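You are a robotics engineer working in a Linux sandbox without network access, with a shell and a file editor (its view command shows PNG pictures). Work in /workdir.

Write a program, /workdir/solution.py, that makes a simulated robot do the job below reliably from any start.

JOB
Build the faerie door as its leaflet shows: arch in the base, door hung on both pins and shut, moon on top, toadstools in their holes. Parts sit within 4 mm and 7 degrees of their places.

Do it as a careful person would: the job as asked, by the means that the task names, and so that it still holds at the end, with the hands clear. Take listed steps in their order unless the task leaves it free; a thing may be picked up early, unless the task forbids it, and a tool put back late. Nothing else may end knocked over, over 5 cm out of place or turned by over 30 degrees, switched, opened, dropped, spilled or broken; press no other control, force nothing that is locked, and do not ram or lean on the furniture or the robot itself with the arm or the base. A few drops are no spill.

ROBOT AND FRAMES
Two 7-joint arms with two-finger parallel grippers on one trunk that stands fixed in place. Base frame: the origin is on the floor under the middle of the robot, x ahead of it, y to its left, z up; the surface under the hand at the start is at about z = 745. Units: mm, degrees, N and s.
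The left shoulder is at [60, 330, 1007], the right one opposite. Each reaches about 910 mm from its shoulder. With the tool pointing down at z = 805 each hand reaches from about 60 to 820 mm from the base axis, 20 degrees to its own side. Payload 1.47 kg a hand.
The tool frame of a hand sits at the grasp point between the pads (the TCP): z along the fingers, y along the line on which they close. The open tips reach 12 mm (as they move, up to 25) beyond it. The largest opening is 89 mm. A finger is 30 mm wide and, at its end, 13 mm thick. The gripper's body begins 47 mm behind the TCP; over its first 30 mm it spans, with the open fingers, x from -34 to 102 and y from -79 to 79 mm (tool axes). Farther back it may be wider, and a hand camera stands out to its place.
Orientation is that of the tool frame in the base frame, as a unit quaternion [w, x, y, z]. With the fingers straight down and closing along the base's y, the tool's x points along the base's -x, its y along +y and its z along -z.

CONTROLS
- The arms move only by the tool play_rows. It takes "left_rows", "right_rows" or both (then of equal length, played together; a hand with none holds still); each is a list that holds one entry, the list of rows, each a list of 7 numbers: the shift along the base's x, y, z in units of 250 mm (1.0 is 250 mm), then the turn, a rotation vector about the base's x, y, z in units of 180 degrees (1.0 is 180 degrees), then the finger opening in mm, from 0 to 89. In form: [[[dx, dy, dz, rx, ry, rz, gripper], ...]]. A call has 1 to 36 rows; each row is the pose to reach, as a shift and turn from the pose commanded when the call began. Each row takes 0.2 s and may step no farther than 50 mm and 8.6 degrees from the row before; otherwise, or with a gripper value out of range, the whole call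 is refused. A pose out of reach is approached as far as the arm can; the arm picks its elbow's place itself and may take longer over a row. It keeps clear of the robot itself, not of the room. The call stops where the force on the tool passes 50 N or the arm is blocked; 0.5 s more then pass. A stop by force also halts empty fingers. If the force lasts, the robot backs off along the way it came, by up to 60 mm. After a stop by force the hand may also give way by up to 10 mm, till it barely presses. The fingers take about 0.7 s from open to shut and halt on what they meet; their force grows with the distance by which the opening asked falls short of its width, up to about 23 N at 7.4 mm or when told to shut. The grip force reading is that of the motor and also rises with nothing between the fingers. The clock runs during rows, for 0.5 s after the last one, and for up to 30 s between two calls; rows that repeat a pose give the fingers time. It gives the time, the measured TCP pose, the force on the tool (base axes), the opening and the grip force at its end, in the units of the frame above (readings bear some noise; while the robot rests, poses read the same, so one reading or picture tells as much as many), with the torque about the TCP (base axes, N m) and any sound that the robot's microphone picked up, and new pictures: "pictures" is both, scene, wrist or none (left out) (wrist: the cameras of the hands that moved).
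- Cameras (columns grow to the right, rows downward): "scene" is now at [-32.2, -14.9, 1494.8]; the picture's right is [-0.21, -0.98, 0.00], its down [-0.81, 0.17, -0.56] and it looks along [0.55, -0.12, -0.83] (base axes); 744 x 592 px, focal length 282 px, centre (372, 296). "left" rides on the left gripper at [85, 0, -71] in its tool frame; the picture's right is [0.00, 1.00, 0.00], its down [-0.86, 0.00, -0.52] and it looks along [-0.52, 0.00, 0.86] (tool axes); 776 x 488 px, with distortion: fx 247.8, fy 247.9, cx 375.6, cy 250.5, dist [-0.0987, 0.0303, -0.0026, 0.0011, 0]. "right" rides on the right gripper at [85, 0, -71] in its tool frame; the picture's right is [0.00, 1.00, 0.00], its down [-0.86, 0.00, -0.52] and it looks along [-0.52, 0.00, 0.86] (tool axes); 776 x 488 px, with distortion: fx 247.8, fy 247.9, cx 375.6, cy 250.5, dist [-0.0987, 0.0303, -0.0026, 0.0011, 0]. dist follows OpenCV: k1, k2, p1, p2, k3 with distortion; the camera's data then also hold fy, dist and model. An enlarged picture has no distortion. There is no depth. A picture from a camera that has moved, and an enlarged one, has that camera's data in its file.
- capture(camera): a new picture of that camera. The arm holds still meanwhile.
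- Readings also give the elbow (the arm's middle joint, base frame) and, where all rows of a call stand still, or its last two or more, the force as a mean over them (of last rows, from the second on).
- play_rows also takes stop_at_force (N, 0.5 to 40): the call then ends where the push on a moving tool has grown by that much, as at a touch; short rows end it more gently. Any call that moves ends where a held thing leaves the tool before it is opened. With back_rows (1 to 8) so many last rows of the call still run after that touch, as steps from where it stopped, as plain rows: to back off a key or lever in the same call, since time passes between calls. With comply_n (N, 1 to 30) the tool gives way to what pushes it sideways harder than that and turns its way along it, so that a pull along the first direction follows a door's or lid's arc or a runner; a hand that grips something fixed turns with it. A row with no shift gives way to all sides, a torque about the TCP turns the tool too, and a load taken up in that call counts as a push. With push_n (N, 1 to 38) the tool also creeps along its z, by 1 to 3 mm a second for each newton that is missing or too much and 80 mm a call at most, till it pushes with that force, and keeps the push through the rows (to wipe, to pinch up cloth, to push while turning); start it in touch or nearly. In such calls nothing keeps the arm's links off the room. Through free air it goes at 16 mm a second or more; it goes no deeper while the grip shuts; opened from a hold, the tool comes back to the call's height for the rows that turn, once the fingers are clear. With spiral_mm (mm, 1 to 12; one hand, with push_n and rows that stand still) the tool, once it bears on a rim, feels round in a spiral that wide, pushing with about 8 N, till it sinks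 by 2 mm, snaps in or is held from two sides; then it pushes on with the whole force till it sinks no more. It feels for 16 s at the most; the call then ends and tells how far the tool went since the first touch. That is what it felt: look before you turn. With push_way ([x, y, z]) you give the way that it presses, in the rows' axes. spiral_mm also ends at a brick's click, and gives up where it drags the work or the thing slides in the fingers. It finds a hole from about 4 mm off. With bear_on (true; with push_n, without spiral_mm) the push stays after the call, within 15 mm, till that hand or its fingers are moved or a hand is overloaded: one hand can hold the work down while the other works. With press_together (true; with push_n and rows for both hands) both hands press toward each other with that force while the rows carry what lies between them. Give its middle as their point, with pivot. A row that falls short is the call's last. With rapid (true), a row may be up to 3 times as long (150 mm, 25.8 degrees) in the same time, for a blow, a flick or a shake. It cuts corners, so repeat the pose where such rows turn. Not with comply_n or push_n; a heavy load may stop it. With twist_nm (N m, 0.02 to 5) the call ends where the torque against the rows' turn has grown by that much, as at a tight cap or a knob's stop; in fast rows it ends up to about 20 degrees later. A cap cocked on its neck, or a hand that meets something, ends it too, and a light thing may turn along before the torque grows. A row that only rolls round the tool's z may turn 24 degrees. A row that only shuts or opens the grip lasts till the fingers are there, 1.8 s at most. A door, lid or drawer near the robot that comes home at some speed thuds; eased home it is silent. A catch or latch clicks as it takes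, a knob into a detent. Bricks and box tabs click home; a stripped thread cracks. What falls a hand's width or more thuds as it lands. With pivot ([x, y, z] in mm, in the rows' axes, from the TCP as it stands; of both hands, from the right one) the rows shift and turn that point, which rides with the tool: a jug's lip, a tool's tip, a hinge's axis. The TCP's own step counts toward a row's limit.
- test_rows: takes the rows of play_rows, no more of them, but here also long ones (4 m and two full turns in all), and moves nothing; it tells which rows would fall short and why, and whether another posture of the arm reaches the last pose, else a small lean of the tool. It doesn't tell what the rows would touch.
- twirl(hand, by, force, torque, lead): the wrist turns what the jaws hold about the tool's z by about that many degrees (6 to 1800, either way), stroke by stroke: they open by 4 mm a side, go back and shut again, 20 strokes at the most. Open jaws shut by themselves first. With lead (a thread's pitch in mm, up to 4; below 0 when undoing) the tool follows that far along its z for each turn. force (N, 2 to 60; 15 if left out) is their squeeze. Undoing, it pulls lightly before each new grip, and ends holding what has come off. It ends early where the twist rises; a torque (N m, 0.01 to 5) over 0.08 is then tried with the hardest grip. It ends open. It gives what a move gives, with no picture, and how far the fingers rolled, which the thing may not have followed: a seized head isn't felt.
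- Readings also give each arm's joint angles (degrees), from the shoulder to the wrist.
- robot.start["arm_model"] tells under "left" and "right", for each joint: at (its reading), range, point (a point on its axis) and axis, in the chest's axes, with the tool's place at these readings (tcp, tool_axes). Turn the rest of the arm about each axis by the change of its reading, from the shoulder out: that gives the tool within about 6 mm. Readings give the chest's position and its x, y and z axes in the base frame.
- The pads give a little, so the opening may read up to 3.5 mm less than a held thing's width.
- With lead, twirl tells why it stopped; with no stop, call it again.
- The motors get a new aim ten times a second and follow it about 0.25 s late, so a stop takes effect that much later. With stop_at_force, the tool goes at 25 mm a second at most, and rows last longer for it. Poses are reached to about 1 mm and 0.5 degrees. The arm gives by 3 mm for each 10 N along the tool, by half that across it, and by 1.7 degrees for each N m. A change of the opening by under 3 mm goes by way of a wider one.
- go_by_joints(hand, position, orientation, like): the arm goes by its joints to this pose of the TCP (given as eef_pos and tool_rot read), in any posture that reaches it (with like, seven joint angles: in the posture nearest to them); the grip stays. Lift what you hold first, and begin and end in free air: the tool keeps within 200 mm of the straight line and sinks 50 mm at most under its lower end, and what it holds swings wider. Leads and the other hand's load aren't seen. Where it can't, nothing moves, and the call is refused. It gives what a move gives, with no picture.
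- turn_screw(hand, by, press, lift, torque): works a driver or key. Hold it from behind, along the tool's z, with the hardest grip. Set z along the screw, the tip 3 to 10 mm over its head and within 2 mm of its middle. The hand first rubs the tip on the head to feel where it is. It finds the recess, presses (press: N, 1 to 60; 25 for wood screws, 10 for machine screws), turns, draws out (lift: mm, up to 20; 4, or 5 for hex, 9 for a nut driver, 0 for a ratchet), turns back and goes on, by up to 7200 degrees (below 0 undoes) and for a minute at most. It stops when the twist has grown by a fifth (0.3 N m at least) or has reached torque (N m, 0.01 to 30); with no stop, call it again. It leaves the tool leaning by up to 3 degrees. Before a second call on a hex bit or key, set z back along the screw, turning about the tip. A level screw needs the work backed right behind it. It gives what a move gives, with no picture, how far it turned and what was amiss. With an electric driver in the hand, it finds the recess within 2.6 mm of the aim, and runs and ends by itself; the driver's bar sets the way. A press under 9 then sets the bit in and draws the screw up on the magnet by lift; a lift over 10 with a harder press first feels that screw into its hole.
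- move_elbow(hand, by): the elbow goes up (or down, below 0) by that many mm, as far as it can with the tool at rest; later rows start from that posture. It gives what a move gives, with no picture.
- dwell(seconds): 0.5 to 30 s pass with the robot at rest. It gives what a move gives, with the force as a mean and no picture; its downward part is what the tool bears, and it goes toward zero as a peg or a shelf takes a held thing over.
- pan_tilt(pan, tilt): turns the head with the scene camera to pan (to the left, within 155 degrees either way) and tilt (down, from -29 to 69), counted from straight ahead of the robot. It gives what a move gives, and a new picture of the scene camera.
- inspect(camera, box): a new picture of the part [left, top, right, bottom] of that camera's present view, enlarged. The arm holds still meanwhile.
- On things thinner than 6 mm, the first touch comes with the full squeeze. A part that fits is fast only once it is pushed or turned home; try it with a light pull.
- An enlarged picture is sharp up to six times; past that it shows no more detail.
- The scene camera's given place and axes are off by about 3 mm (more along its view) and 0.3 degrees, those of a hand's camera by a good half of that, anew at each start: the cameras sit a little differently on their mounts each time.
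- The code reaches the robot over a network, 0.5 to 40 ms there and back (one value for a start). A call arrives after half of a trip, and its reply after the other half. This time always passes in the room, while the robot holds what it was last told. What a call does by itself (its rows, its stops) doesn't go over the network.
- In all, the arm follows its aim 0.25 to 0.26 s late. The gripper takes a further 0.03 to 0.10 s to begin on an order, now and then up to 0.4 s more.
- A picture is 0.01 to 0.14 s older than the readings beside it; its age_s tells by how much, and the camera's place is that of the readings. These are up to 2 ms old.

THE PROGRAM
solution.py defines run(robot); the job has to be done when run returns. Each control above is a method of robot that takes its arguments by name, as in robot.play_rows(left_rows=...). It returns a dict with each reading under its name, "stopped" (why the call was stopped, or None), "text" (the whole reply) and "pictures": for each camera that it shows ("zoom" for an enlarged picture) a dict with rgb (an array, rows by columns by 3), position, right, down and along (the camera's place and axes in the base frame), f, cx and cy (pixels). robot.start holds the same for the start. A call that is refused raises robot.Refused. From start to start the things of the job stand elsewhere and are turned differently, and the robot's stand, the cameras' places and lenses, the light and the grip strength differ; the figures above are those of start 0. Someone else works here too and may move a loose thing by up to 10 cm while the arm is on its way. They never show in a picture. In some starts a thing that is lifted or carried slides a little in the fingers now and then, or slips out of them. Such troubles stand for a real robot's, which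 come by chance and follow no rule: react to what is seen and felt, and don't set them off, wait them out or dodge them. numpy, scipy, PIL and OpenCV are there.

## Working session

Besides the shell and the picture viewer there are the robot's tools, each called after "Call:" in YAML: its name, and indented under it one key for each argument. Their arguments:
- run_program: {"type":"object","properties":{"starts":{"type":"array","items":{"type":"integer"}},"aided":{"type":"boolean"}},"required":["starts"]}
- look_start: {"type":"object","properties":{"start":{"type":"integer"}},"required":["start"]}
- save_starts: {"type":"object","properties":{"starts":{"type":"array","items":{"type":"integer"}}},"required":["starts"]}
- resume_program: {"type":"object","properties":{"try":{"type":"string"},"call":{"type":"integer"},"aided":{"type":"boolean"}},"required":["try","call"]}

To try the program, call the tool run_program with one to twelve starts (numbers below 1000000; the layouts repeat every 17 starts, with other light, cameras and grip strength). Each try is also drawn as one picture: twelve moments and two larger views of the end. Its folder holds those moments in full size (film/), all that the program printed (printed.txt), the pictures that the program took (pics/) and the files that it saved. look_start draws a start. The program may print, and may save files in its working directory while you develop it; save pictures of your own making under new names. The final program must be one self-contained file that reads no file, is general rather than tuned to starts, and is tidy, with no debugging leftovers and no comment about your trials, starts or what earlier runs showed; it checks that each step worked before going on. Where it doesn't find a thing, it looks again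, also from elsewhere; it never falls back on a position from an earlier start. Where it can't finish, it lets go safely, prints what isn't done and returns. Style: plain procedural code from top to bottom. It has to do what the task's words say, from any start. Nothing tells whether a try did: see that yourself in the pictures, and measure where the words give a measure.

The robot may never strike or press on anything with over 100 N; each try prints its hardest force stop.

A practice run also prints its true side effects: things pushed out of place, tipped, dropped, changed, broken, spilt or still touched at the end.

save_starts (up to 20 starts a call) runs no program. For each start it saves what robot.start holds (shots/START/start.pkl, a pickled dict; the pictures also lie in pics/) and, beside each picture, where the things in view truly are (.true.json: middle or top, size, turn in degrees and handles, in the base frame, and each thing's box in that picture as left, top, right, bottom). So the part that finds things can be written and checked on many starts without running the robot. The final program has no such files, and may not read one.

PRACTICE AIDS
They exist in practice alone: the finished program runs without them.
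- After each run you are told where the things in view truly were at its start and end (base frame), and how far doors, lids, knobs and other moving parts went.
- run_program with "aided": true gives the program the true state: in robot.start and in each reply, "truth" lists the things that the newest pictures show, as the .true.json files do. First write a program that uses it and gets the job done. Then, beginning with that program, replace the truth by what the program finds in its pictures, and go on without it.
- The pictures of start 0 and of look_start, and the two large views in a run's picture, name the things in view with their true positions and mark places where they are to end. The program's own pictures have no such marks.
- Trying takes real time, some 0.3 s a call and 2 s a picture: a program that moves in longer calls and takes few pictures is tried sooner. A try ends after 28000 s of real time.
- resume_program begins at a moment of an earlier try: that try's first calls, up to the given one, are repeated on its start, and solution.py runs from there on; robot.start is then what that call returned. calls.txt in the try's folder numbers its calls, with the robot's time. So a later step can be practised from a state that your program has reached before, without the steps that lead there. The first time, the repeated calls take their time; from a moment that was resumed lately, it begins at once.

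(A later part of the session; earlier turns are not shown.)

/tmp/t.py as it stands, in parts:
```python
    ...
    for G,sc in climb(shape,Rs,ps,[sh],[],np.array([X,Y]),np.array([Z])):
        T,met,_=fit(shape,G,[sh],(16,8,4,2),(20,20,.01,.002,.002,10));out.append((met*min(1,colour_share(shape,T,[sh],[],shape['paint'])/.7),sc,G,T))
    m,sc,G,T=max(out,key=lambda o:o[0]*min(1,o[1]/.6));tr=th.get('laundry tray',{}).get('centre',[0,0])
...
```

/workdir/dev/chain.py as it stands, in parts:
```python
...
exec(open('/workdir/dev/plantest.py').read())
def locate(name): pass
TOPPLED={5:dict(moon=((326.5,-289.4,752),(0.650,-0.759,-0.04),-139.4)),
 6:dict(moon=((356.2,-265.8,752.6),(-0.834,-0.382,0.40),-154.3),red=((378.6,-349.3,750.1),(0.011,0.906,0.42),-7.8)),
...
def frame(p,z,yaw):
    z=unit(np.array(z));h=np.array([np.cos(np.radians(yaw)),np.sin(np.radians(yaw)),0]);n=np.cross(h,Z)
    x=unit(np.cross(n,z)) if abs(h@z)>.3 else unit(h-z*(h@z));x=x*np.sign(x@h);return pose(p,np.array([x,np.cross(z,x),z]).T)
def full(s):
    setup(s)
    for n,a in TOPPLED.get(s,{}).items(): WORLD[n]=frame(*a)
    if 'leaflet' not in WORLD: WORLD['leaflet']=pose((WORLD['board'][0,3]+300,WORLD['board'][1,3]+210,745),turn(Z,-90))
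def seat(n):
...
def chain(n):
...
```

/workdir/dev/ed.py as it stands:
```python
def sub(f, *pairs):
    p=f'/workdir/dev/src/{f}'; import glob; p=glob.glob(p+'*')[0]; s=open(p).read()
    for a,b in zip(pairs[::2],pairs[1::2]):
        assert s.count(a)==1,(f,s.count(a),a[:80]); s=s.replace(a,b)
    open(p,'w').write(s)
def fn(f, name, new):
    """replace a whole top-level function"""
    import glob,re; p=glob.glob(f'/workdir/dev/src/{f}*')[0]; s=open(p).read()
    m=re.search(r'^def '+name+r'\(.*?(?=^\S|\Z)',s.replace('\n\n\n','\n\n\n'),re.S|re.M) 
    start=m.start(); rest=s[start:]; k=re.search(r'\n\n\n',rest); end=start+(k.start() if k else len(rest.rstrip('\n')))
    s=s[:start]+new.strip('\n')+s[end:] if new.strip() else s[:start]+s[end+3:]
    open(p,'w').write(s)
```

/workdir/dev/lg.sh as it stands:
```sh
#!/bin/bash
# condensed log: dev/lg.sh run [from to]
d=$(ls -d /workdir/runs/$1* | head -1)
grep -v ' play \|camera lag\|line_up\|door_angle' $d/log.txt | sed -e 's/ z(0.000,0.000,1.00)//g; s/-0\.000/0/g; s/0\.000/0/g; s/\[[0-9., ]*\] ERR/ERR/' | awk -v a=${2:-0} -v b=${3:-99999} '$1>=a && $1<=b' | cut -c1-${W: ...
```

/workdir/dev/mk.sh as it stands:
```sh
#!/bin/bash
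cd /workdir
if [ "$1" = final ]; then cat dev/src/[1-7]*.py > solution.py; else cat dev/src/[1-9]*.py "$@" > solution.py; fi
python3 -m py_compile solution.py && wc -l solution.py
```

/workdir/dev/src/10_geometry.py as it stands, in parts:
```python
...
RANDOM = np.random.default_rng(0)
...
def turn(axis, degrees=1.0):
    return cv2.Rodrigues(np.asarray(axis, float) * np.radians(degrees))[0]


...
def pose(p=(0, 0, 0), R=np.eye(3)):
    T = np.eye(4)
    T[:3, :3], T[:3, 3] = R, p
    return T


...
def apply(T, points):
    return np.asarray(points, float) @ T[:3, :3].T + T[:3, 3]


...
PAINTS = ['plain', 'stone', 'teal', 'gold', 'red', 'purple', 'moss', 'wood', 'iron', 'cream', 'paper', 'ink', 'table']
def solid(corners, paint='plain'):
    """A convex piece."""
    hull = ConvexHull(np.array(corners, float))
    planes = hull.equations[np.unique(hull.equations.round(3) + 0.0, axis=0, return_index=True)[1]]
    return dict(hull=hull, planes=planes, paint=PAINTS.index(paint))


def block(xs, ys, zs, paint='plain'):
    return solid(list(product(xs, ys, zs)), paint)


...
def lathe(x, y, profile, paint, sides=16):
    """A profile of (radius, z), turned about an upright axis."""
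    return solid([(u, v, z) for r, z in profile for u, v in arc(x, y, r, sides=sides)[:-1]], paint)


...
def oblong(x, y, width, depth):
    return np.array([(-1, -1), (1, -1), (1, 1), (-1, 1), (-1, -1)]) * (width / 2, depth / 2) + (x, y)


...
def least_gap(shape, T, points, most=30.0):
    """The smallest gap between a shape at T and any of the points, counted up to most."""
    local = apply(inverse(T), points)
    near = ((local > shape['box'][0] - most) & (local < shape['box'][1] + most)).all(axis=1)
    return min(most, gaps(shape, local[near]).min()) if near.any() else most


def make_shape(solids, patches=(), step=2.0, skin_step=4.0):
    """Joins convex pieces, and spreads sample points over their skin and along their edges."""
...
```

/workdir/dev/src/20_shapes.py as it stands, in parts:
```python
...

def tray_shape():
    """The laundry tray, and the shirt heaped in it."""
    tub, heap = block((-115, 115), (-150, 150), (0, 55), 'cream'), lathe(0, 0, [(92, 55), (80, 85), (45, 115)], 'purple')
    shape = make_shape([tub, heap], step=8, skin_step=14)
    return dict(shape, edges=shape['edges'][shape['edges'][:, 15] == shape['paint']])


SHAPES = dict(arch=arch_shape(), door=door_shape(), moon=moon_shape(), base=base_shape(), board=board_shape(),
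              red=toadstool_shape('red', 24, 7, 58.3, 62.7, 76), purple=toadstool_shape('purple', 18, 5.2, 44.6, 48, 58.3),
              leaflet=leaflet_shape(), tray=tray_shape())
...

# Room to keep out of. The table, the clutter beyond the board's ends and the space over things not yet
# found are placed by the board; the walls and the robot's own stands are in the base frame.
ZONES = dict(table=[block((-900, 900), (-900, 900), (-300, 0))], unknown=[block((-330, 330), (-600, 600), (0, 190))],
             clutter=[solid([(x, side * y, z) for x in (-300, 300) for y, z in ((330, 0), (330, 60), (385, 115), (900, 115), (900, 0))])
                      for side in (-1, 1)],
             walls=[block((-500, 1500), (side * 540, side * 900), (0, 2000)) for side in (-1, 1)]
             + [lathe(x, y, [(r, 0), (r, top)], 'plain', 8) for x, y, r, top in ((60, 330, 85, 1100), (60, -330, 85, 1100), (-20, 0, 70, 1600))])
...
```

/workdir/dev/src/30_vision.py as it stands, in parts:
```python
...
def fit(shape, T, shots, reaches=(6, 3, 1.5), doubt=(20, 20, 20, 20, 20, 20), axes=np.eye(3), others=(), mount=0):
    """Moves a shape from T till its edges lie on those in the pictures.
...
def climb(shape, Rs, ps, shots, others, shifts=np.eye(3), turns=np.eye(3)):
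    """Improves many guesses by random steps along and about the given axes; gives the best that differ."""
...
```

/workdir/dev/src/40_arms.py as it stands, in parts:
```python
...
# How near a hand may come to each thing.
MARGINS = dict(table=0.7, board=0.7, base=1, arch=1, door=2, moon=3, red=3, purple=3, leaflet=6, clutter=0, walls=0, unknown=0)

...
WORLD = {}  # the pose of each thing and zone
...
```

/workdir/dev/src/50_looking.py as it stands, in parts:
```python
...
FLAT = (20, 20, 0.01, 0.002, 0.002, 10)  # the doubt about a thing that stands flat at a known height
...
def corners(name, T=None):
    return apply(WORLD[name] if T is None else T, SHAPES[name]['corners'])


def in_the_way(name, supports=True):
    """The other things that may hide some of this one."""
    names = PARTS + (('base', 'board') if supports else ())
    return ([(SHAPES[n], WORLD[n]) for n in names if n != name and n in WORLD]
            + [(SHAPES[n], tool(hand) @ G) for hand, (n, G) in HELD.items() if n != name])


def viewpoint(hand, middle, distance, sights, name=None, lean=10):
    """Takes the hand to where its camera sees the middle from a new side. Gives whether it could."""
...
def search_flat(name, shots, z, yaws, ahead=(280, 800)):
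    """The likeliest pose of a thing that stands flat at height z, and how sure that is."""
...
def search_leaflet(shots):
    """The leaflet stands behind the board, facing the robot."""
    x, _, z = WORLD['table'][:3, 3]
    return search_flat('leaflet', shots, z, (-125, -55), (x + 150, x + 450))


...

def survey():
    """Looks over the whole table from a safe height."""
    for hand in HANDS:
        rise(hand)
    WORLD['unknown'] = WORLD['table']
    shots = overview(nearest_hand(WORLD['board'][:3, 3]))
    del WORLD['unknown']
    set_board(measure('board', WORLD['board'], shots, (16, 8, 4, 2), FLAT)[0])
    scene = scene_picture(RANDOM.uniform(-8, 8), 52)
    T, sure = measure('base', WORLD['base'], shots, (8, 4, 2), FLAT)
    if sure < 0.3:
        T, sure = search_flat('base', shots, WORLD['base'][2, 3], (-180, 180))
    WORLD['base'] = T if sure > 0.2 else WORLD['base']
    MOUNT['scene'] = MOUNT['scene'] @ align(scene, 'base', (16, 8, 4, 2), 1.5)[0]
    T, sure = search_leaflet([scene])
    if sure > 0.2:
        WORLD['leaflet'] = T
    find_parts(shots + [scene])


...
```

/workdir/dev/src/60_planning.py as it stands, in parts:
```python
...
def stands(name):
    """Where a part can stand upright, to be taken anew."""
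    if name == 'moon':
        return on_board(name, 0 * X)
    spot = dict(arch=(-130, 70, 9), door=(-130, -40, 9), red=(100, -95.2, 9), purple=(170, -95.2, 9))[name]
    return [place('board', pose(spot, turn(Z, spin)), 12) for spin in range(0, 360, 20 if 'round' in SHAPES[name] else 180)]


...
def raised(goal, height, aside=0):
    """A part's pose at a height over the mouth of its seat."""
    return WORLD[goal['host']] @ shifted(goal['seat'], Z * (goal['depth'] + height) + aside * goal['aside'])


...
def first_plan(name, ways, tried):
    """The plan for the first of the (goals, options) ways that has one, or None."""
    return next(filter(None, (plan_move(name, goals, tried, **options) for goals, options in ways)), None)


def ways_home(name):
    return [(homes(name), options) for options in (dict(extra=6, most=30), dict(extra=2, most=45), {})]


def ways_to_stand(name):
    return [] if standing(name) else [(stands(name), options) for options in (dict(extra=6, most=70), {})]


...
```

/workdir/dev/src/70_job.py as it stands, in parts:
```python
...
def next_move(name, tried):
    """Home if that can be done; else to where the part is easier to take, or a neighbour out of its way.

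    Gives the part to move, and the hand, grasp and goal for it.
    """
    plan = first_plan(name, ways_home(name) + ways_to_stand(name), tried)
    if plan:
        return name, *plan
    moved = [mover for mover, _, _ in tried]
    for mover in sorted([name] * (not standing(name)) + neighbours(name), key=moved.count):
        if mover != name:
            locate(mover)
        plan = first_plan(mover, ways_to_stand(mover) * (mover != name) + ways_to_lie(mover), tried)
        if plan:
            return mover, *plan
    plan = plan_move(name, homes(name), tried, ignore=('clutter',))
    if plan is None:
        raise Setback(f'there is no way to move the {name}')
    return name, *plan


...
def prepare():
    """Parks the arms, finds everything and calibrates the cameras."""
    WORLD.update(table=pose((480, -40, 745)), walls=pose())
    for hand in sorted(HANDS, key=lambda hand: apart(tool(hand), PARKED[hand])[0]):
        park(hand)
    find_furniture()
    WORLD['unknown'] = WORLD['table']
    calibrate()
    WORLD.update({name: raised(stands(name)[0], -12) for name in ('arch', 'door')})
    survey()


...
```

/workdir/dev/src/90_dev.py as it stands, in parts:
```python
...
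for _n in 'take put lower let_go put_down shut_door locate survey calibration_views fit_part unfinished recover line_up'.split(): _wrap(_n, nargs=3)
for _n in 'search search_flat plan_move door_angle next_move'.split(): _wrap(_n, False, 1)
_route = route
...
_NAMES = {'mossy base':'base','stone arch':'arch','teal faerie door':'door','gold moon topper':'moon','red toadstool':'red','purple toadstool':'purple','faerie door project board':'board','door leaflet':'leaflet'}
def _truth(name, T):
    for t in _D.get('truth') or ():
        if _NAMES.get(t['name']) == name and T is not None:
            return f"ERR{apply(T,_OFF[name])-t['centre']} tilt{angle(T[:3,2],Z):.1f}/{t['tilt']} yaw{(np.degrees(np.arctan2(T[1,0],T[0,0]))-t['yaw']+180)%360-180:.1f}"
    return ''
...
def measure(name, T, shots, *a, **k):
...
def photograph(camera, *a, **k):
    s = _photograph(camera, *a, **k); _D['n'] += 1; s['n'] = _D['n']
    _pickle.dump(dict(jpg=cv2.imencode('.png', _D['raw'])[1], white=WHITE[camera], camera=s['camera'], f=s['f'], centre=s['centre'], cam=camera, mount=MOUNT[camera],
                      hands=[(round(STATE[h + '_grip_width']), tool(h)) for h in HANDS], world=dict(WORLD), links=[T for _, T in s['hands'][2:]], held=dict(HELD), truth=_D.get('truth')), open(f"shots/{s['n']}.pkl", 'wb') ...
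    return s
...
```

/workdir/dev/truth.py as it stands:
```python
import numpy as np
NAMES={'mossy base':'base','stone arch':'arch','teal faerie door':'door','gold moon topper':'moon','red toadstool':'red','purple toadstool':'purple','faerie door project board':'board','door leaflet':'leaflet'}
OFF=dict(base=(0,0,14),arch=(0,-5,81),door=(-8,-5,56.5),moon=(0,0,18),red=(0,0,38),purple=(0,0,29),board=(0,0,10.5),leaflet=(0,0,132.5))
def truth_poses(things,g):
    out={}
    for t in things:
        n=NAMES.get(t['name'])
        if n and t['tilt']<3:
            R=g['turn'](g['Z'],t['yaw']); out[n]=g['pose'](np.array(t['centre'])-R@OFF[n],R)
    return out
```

View /tmp/a.png

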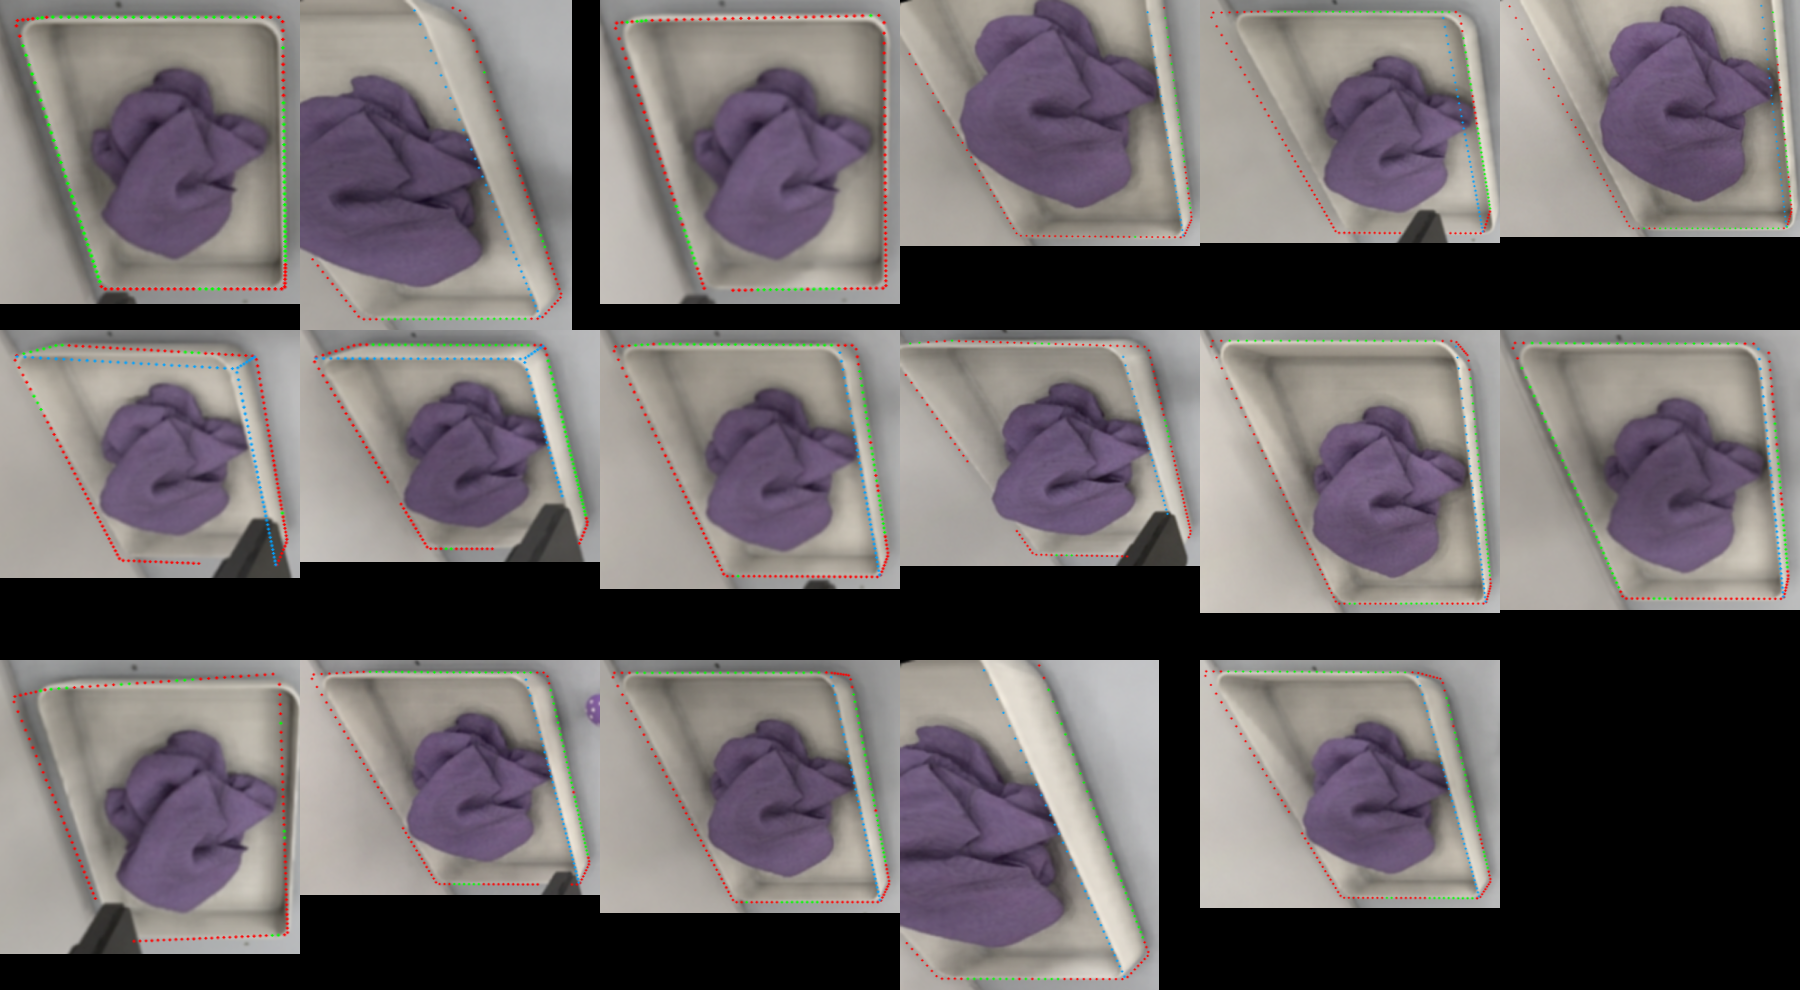

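```bash
cd /workdir && python3 - <<'E'
exec(open('dev/ed.py').read())
fn('20','tray_shape','''def tray_shape():
    """The laundry tray, and the shirt heaped in it."""
    tub = solid([(x, y, z) for inset, z in ((10, 0), (0, 55)) for x, y in oblong(0, 0, 230 - inset, 300 - inset)], 'cream')
    shape = make_shape([tub, lathe(4, 4, [(92, 55), (80, 85), (45, 115)], 'purple')], step=8, skin_step=14)
    beside = [(x, y, 0, *Z, PAINTS.index('table')) for x in range(-165, -120, 8) for y in range(-150, 151, 10)]
    return dict(shape, edges=shape['edges'][shape['edges'][:, 15] == shape['paint']],
                skin=RANDOM.permutation(np.vstack([shape['skin'], beside])))''')
E
python3 /tmp/t.py
```

```text
0 0.09 1.22 [-36.04 -65.44] [-33.79 -48.5 ] -0.2 2 0.2
1 0.22 1.54 [ 3.   12.67] [-0.96 -0.1 ] -89.5 1 0.2
2 0.02 1.57 [-22.48  -3.39] [-18.51  -1.6 ] -24.2 1 0.2
3 0.08 1.53 [ 9.94 -7.9 ] [-2.93 -3.28] -93.7 1 0.2
4 0.03 1.8 [-17.68  10.79] [-19.36  13.1 ] -23.5 1 0.2
5 0.46 1.57 [ 3.13 10.03] [-4.44  4.78] -89.9 1 0.2
6 0.02 1.54 [ 482.28 -570.6 ] [ 486.63 -568.99] -48.4 1 0.2
7 0.02 1.54 [ 477.04 -465.51] [ 481.89 -461.72] -53.6 1 0.2
8 0.02 1.83 [-18.52   8.18] [-14.46   9.48] -37.7 1 0.2
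9 0.01 1.5 [-21.94  22.19] [-25.12  18.17] -29.9 1 0.2
10 0.48 1.95 [-8.07 -4.28] [0.18 4.8 ] -90.0 1 0.2
11 0.22 1.86 [-30.24 -19.44] [-32.99 -33.53] 0.0 1 0.1
12 0.12 1.49 [-31.42  29.46] [-35.01  39.38] -0.1 2 0.2
13 0.05 1.63 [-24.59  12.32] [-20.11  14.77] -18.5 1 0.3
14 0.04 1.66 [-9.16 37.36] [-0.56 17.62] -80.5 1 0.3
15 0.34 1.38 [-8.46 26.6 ] [-2.69 -0.81] -90.2 1 0.2
16 0.52 1.81 [ 417.84 -529.2 ] [ 426.68 -527.65] -90.2 1 0.2
```

```bash
cd /workdir && python3 - <<'E'
exec(open('dev/ed.py').read())
fn('20','tray_shape','''def tray_shape():
    """The laundry tray, and the shirt heaped in it."""
    tub = solid([(x, y, z) for inset, z in ((10, 0), (0, 55)) for x, y in oblong(0, 0, 230 - inset, 300 - inset)], 'cream')
    shape = make_shape([tub, lathe(8, 8, [(92, 55), (80, 85), (45, 115)], 'purple')], step=8, skin_step=14)
    return dict(shape, edges=shape['edges'][shape['edges'][:, 15] == shape['paint']])''')
s=open('/tmp/t.py').read()
s=s.replace("        T,met,_=fit(shape,G,[sh],(16,8,4,2),","      for dx in (-12,0,12):\n        T,met,_=fit(shape,G@pose((dx,0,0)),[sh],(16,8,4,2),")
open('/tmp/t2.py','w').write(s)
E
python3 /tmp/t.py; echo; python3 /tmp/t2.py
```

```text
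0 0.42 1.06 [-14.6    1.72] [-2.92  1.34] -89.8 1 0.2
1 0.25 1.05 [-9.91 14.36] [-5.52  0.21] -89.5 1 0.1
2 0.13 0.97 [-10.5    4.79] [ 0.03 -1.34] -87.5 1 0.1
3 0.33 1.24 [-2.79 -0.35] [-0.59  1.06] -90.4 1 0.1
4 0.39 1.18 [ 4.77 -0.96] [-2.39  1.86] -90.3 1 0.2
5 0.44 1.28 [-6.23 -5.45] [-4.52 -6.25] -89.9 1 0.1
6 0.14 0.99 [ 533.97 -567.04] [ 534.5  -577.54] -90.2 1 0.2
7 0.45 0.99 [ 531.   -485.04] [ 529.26 -477.81] -90.0 1 0.2
8 0.39 1.35 [ -5.9  -10.31] [-3.07  1.94] -90.3 1 0.1
9 0.22 0.73 [-10.88   4.27] [-5.57 -0.99] -90.1 1 0.2
10 0.49 1.58 [-6.49 -4.04] [0.18 4.8 ] -90.0 1 0.1
11 0.45 1.29 [-1.36 -3.96] [ 1.9  -2.84] -90.1 1 0.2
12 0.04 0.75 [-15.79   2.81] [-9.77  7.9 ] -78.1 1 0.1
13 0.51 1.19 [3.75 0.16] [0.49 4.73] -90.1 1 0.1
14 0.54 1.26 [ -4.98 -10.31] [ 0.24 -0.19] -89.9 1 0.1
15 0.37 0.7 [-6.88 -5.  ] [ 1.45 -0.88] -90.1 1 0.2
16 0.53 1.23 [ 422.68 -533.09] [ 426.68 -527.67] -90.2 1 0.3

0 0.42 1.06 [-14.6    1.72] [-2.92  1.34] -89.8 3 0.2
1 0.25 1.05 [-9.91 14.36] [-5.52  0.21] -89.5 3 0.3
2 0.13 0.97 [-10.5    4.79] [ 0.03 -1.34] -87.5 3 0.2
3 0.34 1.24 [-2.79 -0.35] [2.16 1.06] -90.4 3 0.2
4 0.39 1.18 [ 4.77 -0.96] [ -2.42 -14.77] -90.2 3 0.2
5 0.49 1.28 [-6.23 -5.45] [-4.55  4.78] -89.9 3 0.1
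6 0.14 0.99 [ 533.97 -567.04] [ 534.5  -577.54] -90.2 3 0.2
7 0.45 0.99 [ 531.   -485.04] [ 529.29 -477.81] -90.0 3 0.2
8 0.39 1.35 [ -5.9  -10.31] [-3.07  1.94] -90.3 3 0.2
9 0.23 0.73 [-10.88   4.27] [-5.58 -1.  ] -90.1 3 0.2
10 0.49 1.58 [-6.49 -4.04] [0.19 4.8 ] -90.0 3 0.3
11 0.45 1.29 [-1.36 -3.96] [ 1.91 -2.84] -90.1 3 0.3
12 0.07 0.75 [-15.79   2.81] [-4.55  0.65] -86.6 3 0.3
13 0.51 1.19 [3.75 0.16] [0.49 4.73] -90.1 3 0.2
14 0.54 1.26 [ -4.98 -10.31] [ 0.23 -0.2 ] -89.9 3 0.2
15 0.37 0.7 [-6.88 -5.  ] [ 1.45 -0.88] -90.1 3 0.2
16 0.53 1.23 [ 422.68 -533.09] [ 426.68 -527.67] -90.2 3 0.3
```

```bash
cd /workdir && python3 - <<'E'
exec(open('dev/ed.py').read())
sub('20','''# Room to keep out of. The table, the clutter beyond the board's ends and the space over things not yet
# found are placed by the board; the walls and the robot's own stands are in the base frame.''',
'''# Room to keep out of. The table, the clutter to the left of the board and the space over things not yet
# found are placed by the board; the walls and the robot's own stands are in the base frame.''',
'''             clutter=[solid([(x, side * y, z) for x in (-300, 300) for y, z in ((330, 0), (330, 60), (385, 115), (900, 115), (900, 0))])
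                      for side in (-1, 1)],
''','''             clutter=[block((-300, 300), (325, 900), (0, 55))],
''')
sub('40','leaflet=6, clutter=0','leaflet=6, tray=7,\n               clutter=0')
fn('50','search_flat','''def search_flat(name, shots, z, yaws, region=((280, -480), (800, 480))):
    """The likeliest pose of a thing that stands flat at height z, and how sure that is."""
    Rs = np.array([turn(Z, yaw) for yaw in RANDOM.uniform(*yaws, 2500)])
    ps = RANDOM.uniform((*region[0], z), (*region[1], z), (len(Rs), 3))
    found = []
    for guess, score in climb(SHAPES[name], Rs, ps, shots, in_the_way(name, False), np.array([X, Y]), np.array([Z])):
        for spin in (0, 180):
            T = guess @ pose(R=turn(Z, spin))
            if yaws[0] <= np.degrees(np.arctan2(T[1, 0], T[0, 0])) <= yaws[1]:
                T, sure = measure(name, T, shots, (16, 8, 4, 2), FLAT)
                found.append((T, sure * min(1, max(score, 0) / 0.6)))
    return max(found + [(None, 0)], key=lambda candidate: candidate[1])''')
sub('50','(x + 150, x + 450))','((x + 150, -480), (x + 450, 480)))',
'''def survey():''','''def find_tray():
    """Measures the tray from two sides, for work close to it."""
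    x, y, z = WORLD['tray'][:3, 3]
    rim, sights = apply(WORLD['tray'], (-115, 0, 55)), []
    shots = [photograph('right', corners('tray'), 70) for _ in range(2) if viewpoint('right', rim, 330, sights)]
    T, sure = search_flat('tray', shots, z, (-110, -70), ((x - 90, y - 130), (x + 90, y + 50))) if shots else (None, 0)
    if sure > 0.12:
        WORLD['tray'] = T


def survey():''')
sub('70','''    plan = first_plan(name, ways_home(name) + ways_to_stand(name), tried)
''','''    if least_gap(SHAPES['tray'], WORLD['tray'], corners(name), 100) < 70:
        find_tray()
    plan = first_plan(name, ways_home(name) + ways_to_stand(name), tried)
''','''    WORLD.update({name: raised(stands(name)[0], -12) for name in ('arch', 'door')})
''','''    WORLD.update({name: raised(stands(name)[0], -12) for name in ('arch', 'door')})
    WORLD['tray'] = pose(WORLD['board'][:3, 3] - 450 * Y, turn(Z, -90))  # as near as it can stand, till it is measured
''')
sub('90',"leaflet=(0,0,132.5))","leaflet=(0,0,132.5),tray=(0,0,27.5))","'door leaflet':'leaflet'}","'door leaflet':'leaflet','laundry tray':'tray'}",
"if _NAMES.get(t['name']) == name and T is not None:","if _NAMES.get(t['name']) == name and T is not None and 'tilt' in t:")
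s=open('dev/truth.py').read()
s=s.replace("'door leaflet':'leaflet'}","'door leaflet':'leaflet','laundry tray':'tray'}").replace("leaflet=(0,0,132.5))","leaflet=(0,0,132.5),tray=(0,0,27.5))")
open('dev/truth.py','w').write(s)
s=open('dev/chain.py').read()
s=s.replace("def locate(name): pass","def locate(name): pass\ndef find_tray(): pass").replace("    if 'leaflet' not in WORLD","    if 'tray' not in WORLD: WORLD['tray']=pose({6:(527,-580,745),7:(527,-480,745),16:(427,-530,745)}[s],turn(Z,-90))\n    if 'leaflet' not in WORLD")
open('dev/chain.py','w').write(s)
E
dev/mk.sh; (python3 dev/chain.py layouts 11 13 16 0 > /tmp/c1.txt &  python3 dev/chain.py layouts 5 6 4 8 > /tmp/c2.txt; wait); cat /tmp/c1.txt /tmp/c2.txt
```

```text
1797 solution.py
11 arch:l(0,0,0)c5 0>0 base 3s | door:l(0,0,0)c4 0>0 arch 1s | moon:r(2,0,180)c6 0>0 arch 2s | red:l(0,10,0)c0 10>10 base 5s | purple:l(0,0,0)c0 0>0 base 2s
13 arch:r(0,0,0)c5 0>0 base 1s | door:r(0,0,0)c4 0>0 arch 0s | moon:r(2,0,180)c6 0>0 arch 1s | red:r(0,0,0)c0 0>0 base 2s | purple:r(0,-10,0)c0 10>10 base 4s
16 arch:r(0,0,0)c5 0>0 base 1s | door:r(0,0,0)c4 0>0 arch 0s | moon:r(2,-20,180)c7 20>20 arch 1s | red:r(0,0,180)c0 0>0 base 1s | purple:l(0,0,180)c0 0>0 base 2s
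0 arch:r(0,0,0)c5 0>0 base 1s | door:r(0,0,0)c4 0>0 arch 1s | moon:r(2,0,180)c6 0>0 arch 1s | red:r(0,-10,0)c0 10>10 base 5s | purple:r(0,10,0)c0 10>10 base 5s
5 arch:r(0,0,0)c5 0>0 base 2s | door:r(0,0,0)c4 0>0 arch 1s | moon:r(2,70,180)c22 22>70 arch 3s | red:r(0,0,180)c0 0>0 base 4s | purple:r(0,0,180)c0 0>0 base 3s
6 arch:r(0,0,0)c5 0>0 base 1s | door:r(0,0,0)c4 0>0 arch 0s | red:r(1,-80,0)c21 15>6 bed 31s | moon:l(0,-50,180)c19 16>50 stand 3s | moon:r(2,0,0)c6 0>0 arch 1s | red:r(0,-40,0)c0 34>40 base 3s | purple:r(0,10,180)c0 10>10 base 2s
4 arch:l(0,0,0)c5 0>0 base 1s | door:l(0,0,0)c4 0>0 arch 1s | moon:l(2,0,180)c6 0>0 arch 1s | red:r(0,0,0)c0 0>0 base 2s | purple:r(0,0,0)c0 0>0 base 2s
8 arch:r(0,0,0)c5 0>0 base 1s | door:r(0,0,0)c4 0>0 arch 0s | moon:r(1,0,180)c11 0>0 arch 1s | red:r(0,0,0)c0 0>0 base 4s | purple:r(0,-10,180)c0 10>10 base 4s
```

Call:
run_program:
  starts: [5,6,15,1,14,7,11,16]
  aided: true

```text
start 5: the program ran to its end; ended at 722 s after 357 calls; force stops 0; side effects: none; picture: runs/016_start5/film.png
truly, at the start (base frame, mm): mossy base middle [509.0, -199.0, 768.0], turned -44.0 degrees; stone arch middle [489.0, 83.0, 835.0], turned -90.0 degrees; teal faerie door middle [380.0, 91.0, 810.0], turned -90.0 degrees; gold moon topper middle [338.0, -303.0, 752.0], turned -138.0 degrees; red toadstool middle [261.0, 58.0, 783.0], turned -77.0 degrees; purple toadstool middle [442.0, -33.0, 783.0], turned -170.0 degrees; purple t-shirt middle [431.0, -538.0, 783.0]; laundry tray middle [427.0, -530.0, 772.0], turned -90.0 degrees; faerie door project board middle [424.0, -47.0, 755.0], turned -90.0 degrees; door leaflet middle [693.0, 227.0, 878.0], turned -88.0 degrees; folded green t-shirt middle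 [407.0, 405.0, 776.0], turned -89.0 degrees
truly, at the end (base frame, mm): mossy base middle [509.0, -199.0, 768.0], turned -44.0 degrees; stone arch middle [527.0, -182.0, 848.0], turned -44.0 degrees; teal faerie door middle [515.0, -184.0, 842.0], turned -44.0 degrees; gold moon topper middle [532.0, -177.0, 938.0], turned -45.0 degrees; red toadstool middle [540.0, -267.0, 805.0], turned -14.0 degrees; purple toadstool middle [436.0, -169.0, 796.0], turned -172.0 degrees; folded green t-shirt middle [407.0, 405.0, 776.0], turned -89.0 degrees; folded green t-shirt middle [417.0, 410.0, 755.0], turned -91.0 degrees; purple t-shirt middle [431.0, -538.0, 783.0]
red: the red does not go in
The faerie door is built.
calls 357 pics 148 clock 721.7 real 1355

start 6: the program ran to its end; ended at 779 s after 311 calls; force stops 0; side effects: none; picture: runs/016_start6/film.png
truly, at the start (base frame, mm): mossy base middle [626.0, -206.0, 768.0], turned -68.0 degrees; stone arch middle [580.0, 40.0, 835.0], turned -90.0 degrees; teal faerie door middle [472.0, 48.0, 810.0], turned -90.0 degrees; gold moon topper middle [341.0, -272.0, 760.0], turned -156.0 degrees; red toadstool middle [379.0, -313.0, 766.0], turned -175.0 degrees; purple toadstool middle [338.0, -204.0, 774.0], turned 13.0 degrees; faerie door project board middle [517.0, -90.0, 755.0], turned -90.0 degrees; folded green t-shirt middle [507.0, 356.0, 776.0], turned -89.0 degrees
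truly, at the end (base frame, mm): mossy base middle [626.0, -206.0, 768.0], turned -68.0 degrees; stone arch middle [649.0, -197.0, 848.0], turned -68.0 degrees; teal faerie door middle [637.0, -193.0, 842.0], turned -67.0 degrees; gold moon topper middle [655.0, -194.0, 938.0], turned -68.0 degrees; red toadstool middle [626.0, -279.0, 805.0], turned 138.0 degrees; purple toadstool middle [571.0, -149.0, 796.0], turned 52.0 degrees; folded green t-shirt middle [507.0, 356.0, 776.0], turned -89.0 degrees; folded green t-shirt middle [517.0, 360.0, 755.0], turned -91.0 degrees; sign letter a middle [387.0, 547.0, 751.0], turned -70.0 degrees
The faerie door is built.
calls 311 pics 104 clock 778.9 real 1391

start 15: the program ran to its end; ended at 629 s after 253 calls; force stops 0; side effects: none; picture: runs/016_start15/film.png
truly, at the start (base frame, mm): mossy base middle [489.0, -66.0, 768.0], turned -154.0 degrees; stone arch middle [488.0, 109.0, 835.0], turned -91.0 degrees; teal faerie door middle [380.0, 118.0, 810.0], turned -91.0 degrees; gold moon topper middle [262.0, 51.0, 763.0], turned 141.0 degrees; red toadstool middle [604.0, 148.0, 762.0], turned 98.0 degrees; purple toadstool middle [234.0, -173.0, 774.0], turned -16.0 degrees; faerie door project board middle [422.0, -20.0, 755.0], turned -91.0 degrees; folded green t-shirt middle [407.0, 455.0, 776.0], turned -89.0 degrees; folded green t-shirt middle [417.0, 460.0, 755.0], turned -91.0 degrees; door leaflet middle [738.0, 209.0, 878.0], turned -89.0 degrees; purple t-shirt middle [431.0, -488.0, 783.0]; laundry tray middle [427.0, -480.0, 772.0], turned -90.0 degrees
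truly, at the end (base frame, mm): mossy base middle [489.0, -66.0, 768.0], turned -154.0 degrees; stone arch middle [499.0, -89.0, 848.0], turned -154.0 degrees; teal faerie door middle [501.0, -75.0, 842.0], turned -156.0 degrees; gold moon topper middle [502.0, -95.0, 938.0], turned -153.0 degrees; red toadstool middle [417.0, -72.0, 805.0], turned 109.0 degrees; purple toadstool middle [543.0, -8.0, 796.0], turned -16.0 degrees; folded green t-shirt middle [407.0, 455.0, 776.0], turned -89.0 degrees; folded green t-shirt middle [417.0, 460.0, 755.0], turned -91.0 degrees; purple t-shirt middle [431.0, -488.0, 783.0]; laundry tray middle [427.0, -480.0, 772.0], turned -90.0 degrees
The faerie door is built.
calls 253 pics 94 clock 628.5 real 1075

start 1: the program ran to its end; ended at 1031 s after 357 calls; force stops 0; side effects: none; picture: runs/016_start1/film.png
truly, at the start (base frame, mm): mossy base middle [437.0, -92.0, 768.0], turned -81.0 degrees; stone arch middle [490.0, 109.0, 835.0], turned -90.0 degrees; teal faerie door middle [382.0, 118.0, 810.0], turned -90.0 degrees; gold moon topper middle [247.0, -91.0, 763.0], turned 95.0 degrees; red toadstool middle [327.0, 129.0, 792.0], turned -171.0 degrees; purple toadstool middle [434.0, -266.0, 774.0], turned -134.0 degrees; faerie door project board middle [426.0, -20.0, 755.0], turned -90.0 degrees; purple t-shirt middle [431.0, -488.0, 783.0]; laundry tray middle [427.0, -480.0, 772.0], turned -90.0 degrees; folded green t-shirt middle [407.0, 455.0, 776.0], turned -89.0 degrees
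truly, at the end (base frame, mm): mossy base middle [437.0, -92.0, 768.0], turned -81.0 degrees; stone arch middle [461.0, -89.0, 848.0], turned -81.0 degrees; teal faerie door middle [449.0, -83.0, 842.0], turned -82.0 degrees; gold moon topper middle [467.0, -87.0, 938.0], turned -80.0 degrees; red toadstool middle [421.0, -164.0, 805.0], turned -170.0 degrees; purple toadstool middle [303.0, -268.0, 758.0], turned -148.0 degrees; folded green t-shirt middle [407.0, 455.0, 776.0], turned -89.0 degrees; folded green t-shirt middle [417.0, 459.0, 755.0], turned -91.0 degrees; purple t-shirt middle [431.0, -488.0, 783.0]; laundry tray middle [427.0, -480.0, 772.0], turned -90.0 degrees
moon: the moon left the fingers
purple: the purple left the fingers
purple: there is no clear path to the purple
purple: there is no clear path to the purple
purple: there is no clear path to the purple
purple: there is no clear path to the purple
purple: there is no clear path to the purple
purple: there is no clear path to the purple
purple: there is no clear path to the purple
purple: there is no clear path to the purple
purple: there is no clear path to the purple
purple: there is no clear path to the purple
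purple: there is no clear path to the purple
purple: there is no clear path to the purple
purple: there is no clear path to the purple
Not done: purple
calls 357 pics 111 clock 1030.7 real 1796

start 14: the program ran to its end; ended at 520 s after 222 calls; force stops 0; side effects: none; picture: runs/016_start14/film.png
truly, at the start (base frame, mm): mossy base middle [544.0, -176.0, 768.0], turned -7.0 degrees; stone arch middle [480.0, 90.0, 835.0], turned -90.0 degrees; teal faerie door middle [372.0, 98.0, 810.0], turned -90.0 degrees; gold moon topper middle [251.0, -76.0, 763.0], turned 58.0 degrees; red toadstool middle [503.0, -50.0, 792.0], turned -34.0 degrees; purple toadstool middle [390.0, 16.0, 783.0], turned 121.0 degrees; faerie door project board middle [417.0, -40.0, 755.0], turned -90.0 degrees; purple t-shirt middle [431.0, -538.0, 783.0]; door leaflet middle [732.0, 179.0, 878.0], turned -86.0 degrees; folded green t-shirt middle [407.0, 405.0, 776.0], turned -89.0 degrees; laundry tray middle [427.0, -530.0, 772.0], turned -90.0 degrees
truly, at the end (base frame, mm): mossy base middle [544.0, -176.0, 768.0], turned -7.0 degrees; stone arch middle [547.0, -151.0, 848.0], turned -7.0 degrees; teal faerie door middle [538.0, -162.0, 842.0], turned -8.0 degrees; gold moon topper middle [548.0, -145.0, 938.0], turned -7.0 degrees; red toadstool middle [609.0, -211.0, 805.0], turned -33.0 degrees; purple toadstool middle [468.0, -196.0, 796.0], turned 131.0 degrees; folded green t-shirt middle [407.0, 405.0, 776.0], turned -89.0 degrees; folded green t-shirt middle [417.0, 410.0, 755.0], turned -91.0 degrees; purple t-shirt middle [431.0, -538.0, 783.0]
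The faerie door is built.
calls 222 pics 88 clock 519.6 real 899

start 7: the program ran to its end; ended at 584 s after 264 calls; force stops 0; side effects: none; picture: runs/016_start7/film.png
truly, at the start (base frame, mm): mossy base middle [614.0, -78.0, 768.0], turned 91.0 degrees; stone arch middle [581.0, 140.0, 835.0], turned -90.0 degrees; teal faerie door middle [472.0, 148.0, 810.0], turned -90.0 degrees; gold moon topper middle [346.0, 111.0, 763.0], turned -75.0 degrees; red toadstool middle [479.0, 57.0, 792.0], turned 70.0 degrees; purple toadstool middle [378.0, -123.0, 783.0], turned -103.0 degrees; faerie door project board middle [517.0, 10.0, 755.0], turned -90.0 degrees; folded green t-shirt middle [507.0, 455.0, 776.0], turned -89.0 degrees; folded green t-shirt middle [517.0, 459.0, 755.0], turned -91.0 degrees
truly, at the end (base frame, mm): mossy base middle [614.0, -78.0, 768.0], turned 91.0 degrees; stone arch middle [590.0, -79.0, 848.0], turned 91.0 degrees; teal faerie door middle [602.0, -87.0, 842.0], turned 89.0 degrees; gold moon topper middle [584.0, -79.0, 938.0], turned -89.0 degrees; red toadstool middle [640.0, -9.0, 805.0], turned 68.0 degrees; purple toadstool middle [644.0, -151.0, 796.0], turned -104.0 degrees; folded green t-shirt middle [507.0, 455.0, 776.0], turned -89.0 degrees; folded green t-shirt middle [517.0, 459.0, 755.0], turned -91.0 degrees; purple t-shirt middle [531.0, -488.0, 783.0]
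The faerie door is built.
calls 264 pics 93 clock 584.0 real 1009

start 11: the program ran to its end; ended at 553 s after 244 calls; force stops 0; side effects: none; picture: runs/016_start11/film.png
truly, at the start (base frame, mm): mossy base middle [480.0, -65.0, 768.0], turned -134.0 degrees; stone arch middle [484.0, 213.0, 835.0], turned -92.0 degrees; teal faerie door middle [376.0, 225.0, 810.0], turned -92.0 degrees; gold moon topper middle [307.0, 163.0, 772.0], turned -128.0 degrees; red toadstool middle [322.0, -233.0, 783.0], turned 139.0 degrees; purple toadstool middle [408.0, 138.0, 783.0], turned 166.0 degrees; purple t-shirt middle [431.0, -438.0, 783.0]; faerie door project board middle [416.0, 85.0, 755.0], turned -92.0 degrees; laundry tray middle [427.0, -430.0, 772.0], turned -90.0 degrees
truly, at the end (base frame, mm): mossy base middle [480.0, -65.0, 768.0], turned -134.0 degrees; stone arch middle [498.0, -82.0, 848.0], turned -134.0 degrees; teal faerie door middle [495.0, -69.0, 842.0], turned -135.0 degrees; gold moon topper middle [503.0, -86.0, 938.0], turned -135.0 degrees; red toadstool middle [413.0, -95.0, 805.0], turned -126.0 degrees; purple toadstool middle [511.0, 8.0, 796.0], turned 166.0 degrees; purple t-shirt middle [431.0, -438.0, 783.0]; folded green t-shirt middle [407.0, 505.0, 776.0], turned -89.0 degrees; laundry tray middle [427.0, -430.0, 772.0], turned -90.0 degrees; folded green t-shirt middle [417.0, 510.0, 755.0], turned -91.0 degrees
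The faerie door is built.
calls 244 pics 92 clock 553.0 real 944

start 16: the program ran to its end; ended at 768 s after 348 calls; force stops 0; side effects: none; picture: runs/016_start16/film.png
truly, at the start (base frame, mm): mossy base middle [511.0, -66.0, 768.0], turned -172.0 degrees; stone arch middle [478.0, 102.0, 835.0], turned -90.0 degrees; teal faerie door middle [370.0, 111.0, 810.0], turned -90.0 degrees; gold moon topper middle [345.0, -332.0, 763.0], turned -19.0 degrees; red toadstool middle [302.0, -32.0, 792.0], turned 170.0 degrees; purple toadstool middle [236.0, -282.0, 774.0], turned 96.0 degrees; folded green t-shirt middle [407.0, 405.0, 776.0], turned -89.0 degrees; faerie door project board middle [414.0, -27.0, 755.0], turned -90.0 degrees; folded green t-shirt middle [417.0, 410.0, 755.0], turned -91.0 degrees; door leaflet middle [745.0, 173.0, 878.0], turned -90.0 degrees; purple t-shirt middle [431.0, -538.0, 783.0]
truly, at the end (base frame, mm): mossy base middle [510.0, -66.0, 768.0], turned -171.0 degrees; stone arch middle [513.0, -91.0, 848.0], turned -171.0 degrees; teal faerie door middle [519.0, -80.0, 842.0], turned -170.0 degrees; gold moon topper middle [514.0, -98.0, 938.0], turned 8.0 degrees; red toadstool middle [439.0, -50.0, 805.0], turned 173.0 degrees; purple toadstool middle [578.0, -26.0, 796.0], turned 96.0 degrees; folded green t-shirt middle [407.0, 405.0, 776.0], turned -89.0 degrees; folded green t-shirt middle [417.0, 410.0, 755.0], turned -91.0 degrees; purple t-shirt middle [431.0, -538.0, 783.0]
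door: the door left the fingers
The faerie door is built.
calls 348 pics 126 clock 767.6 real 1417
```

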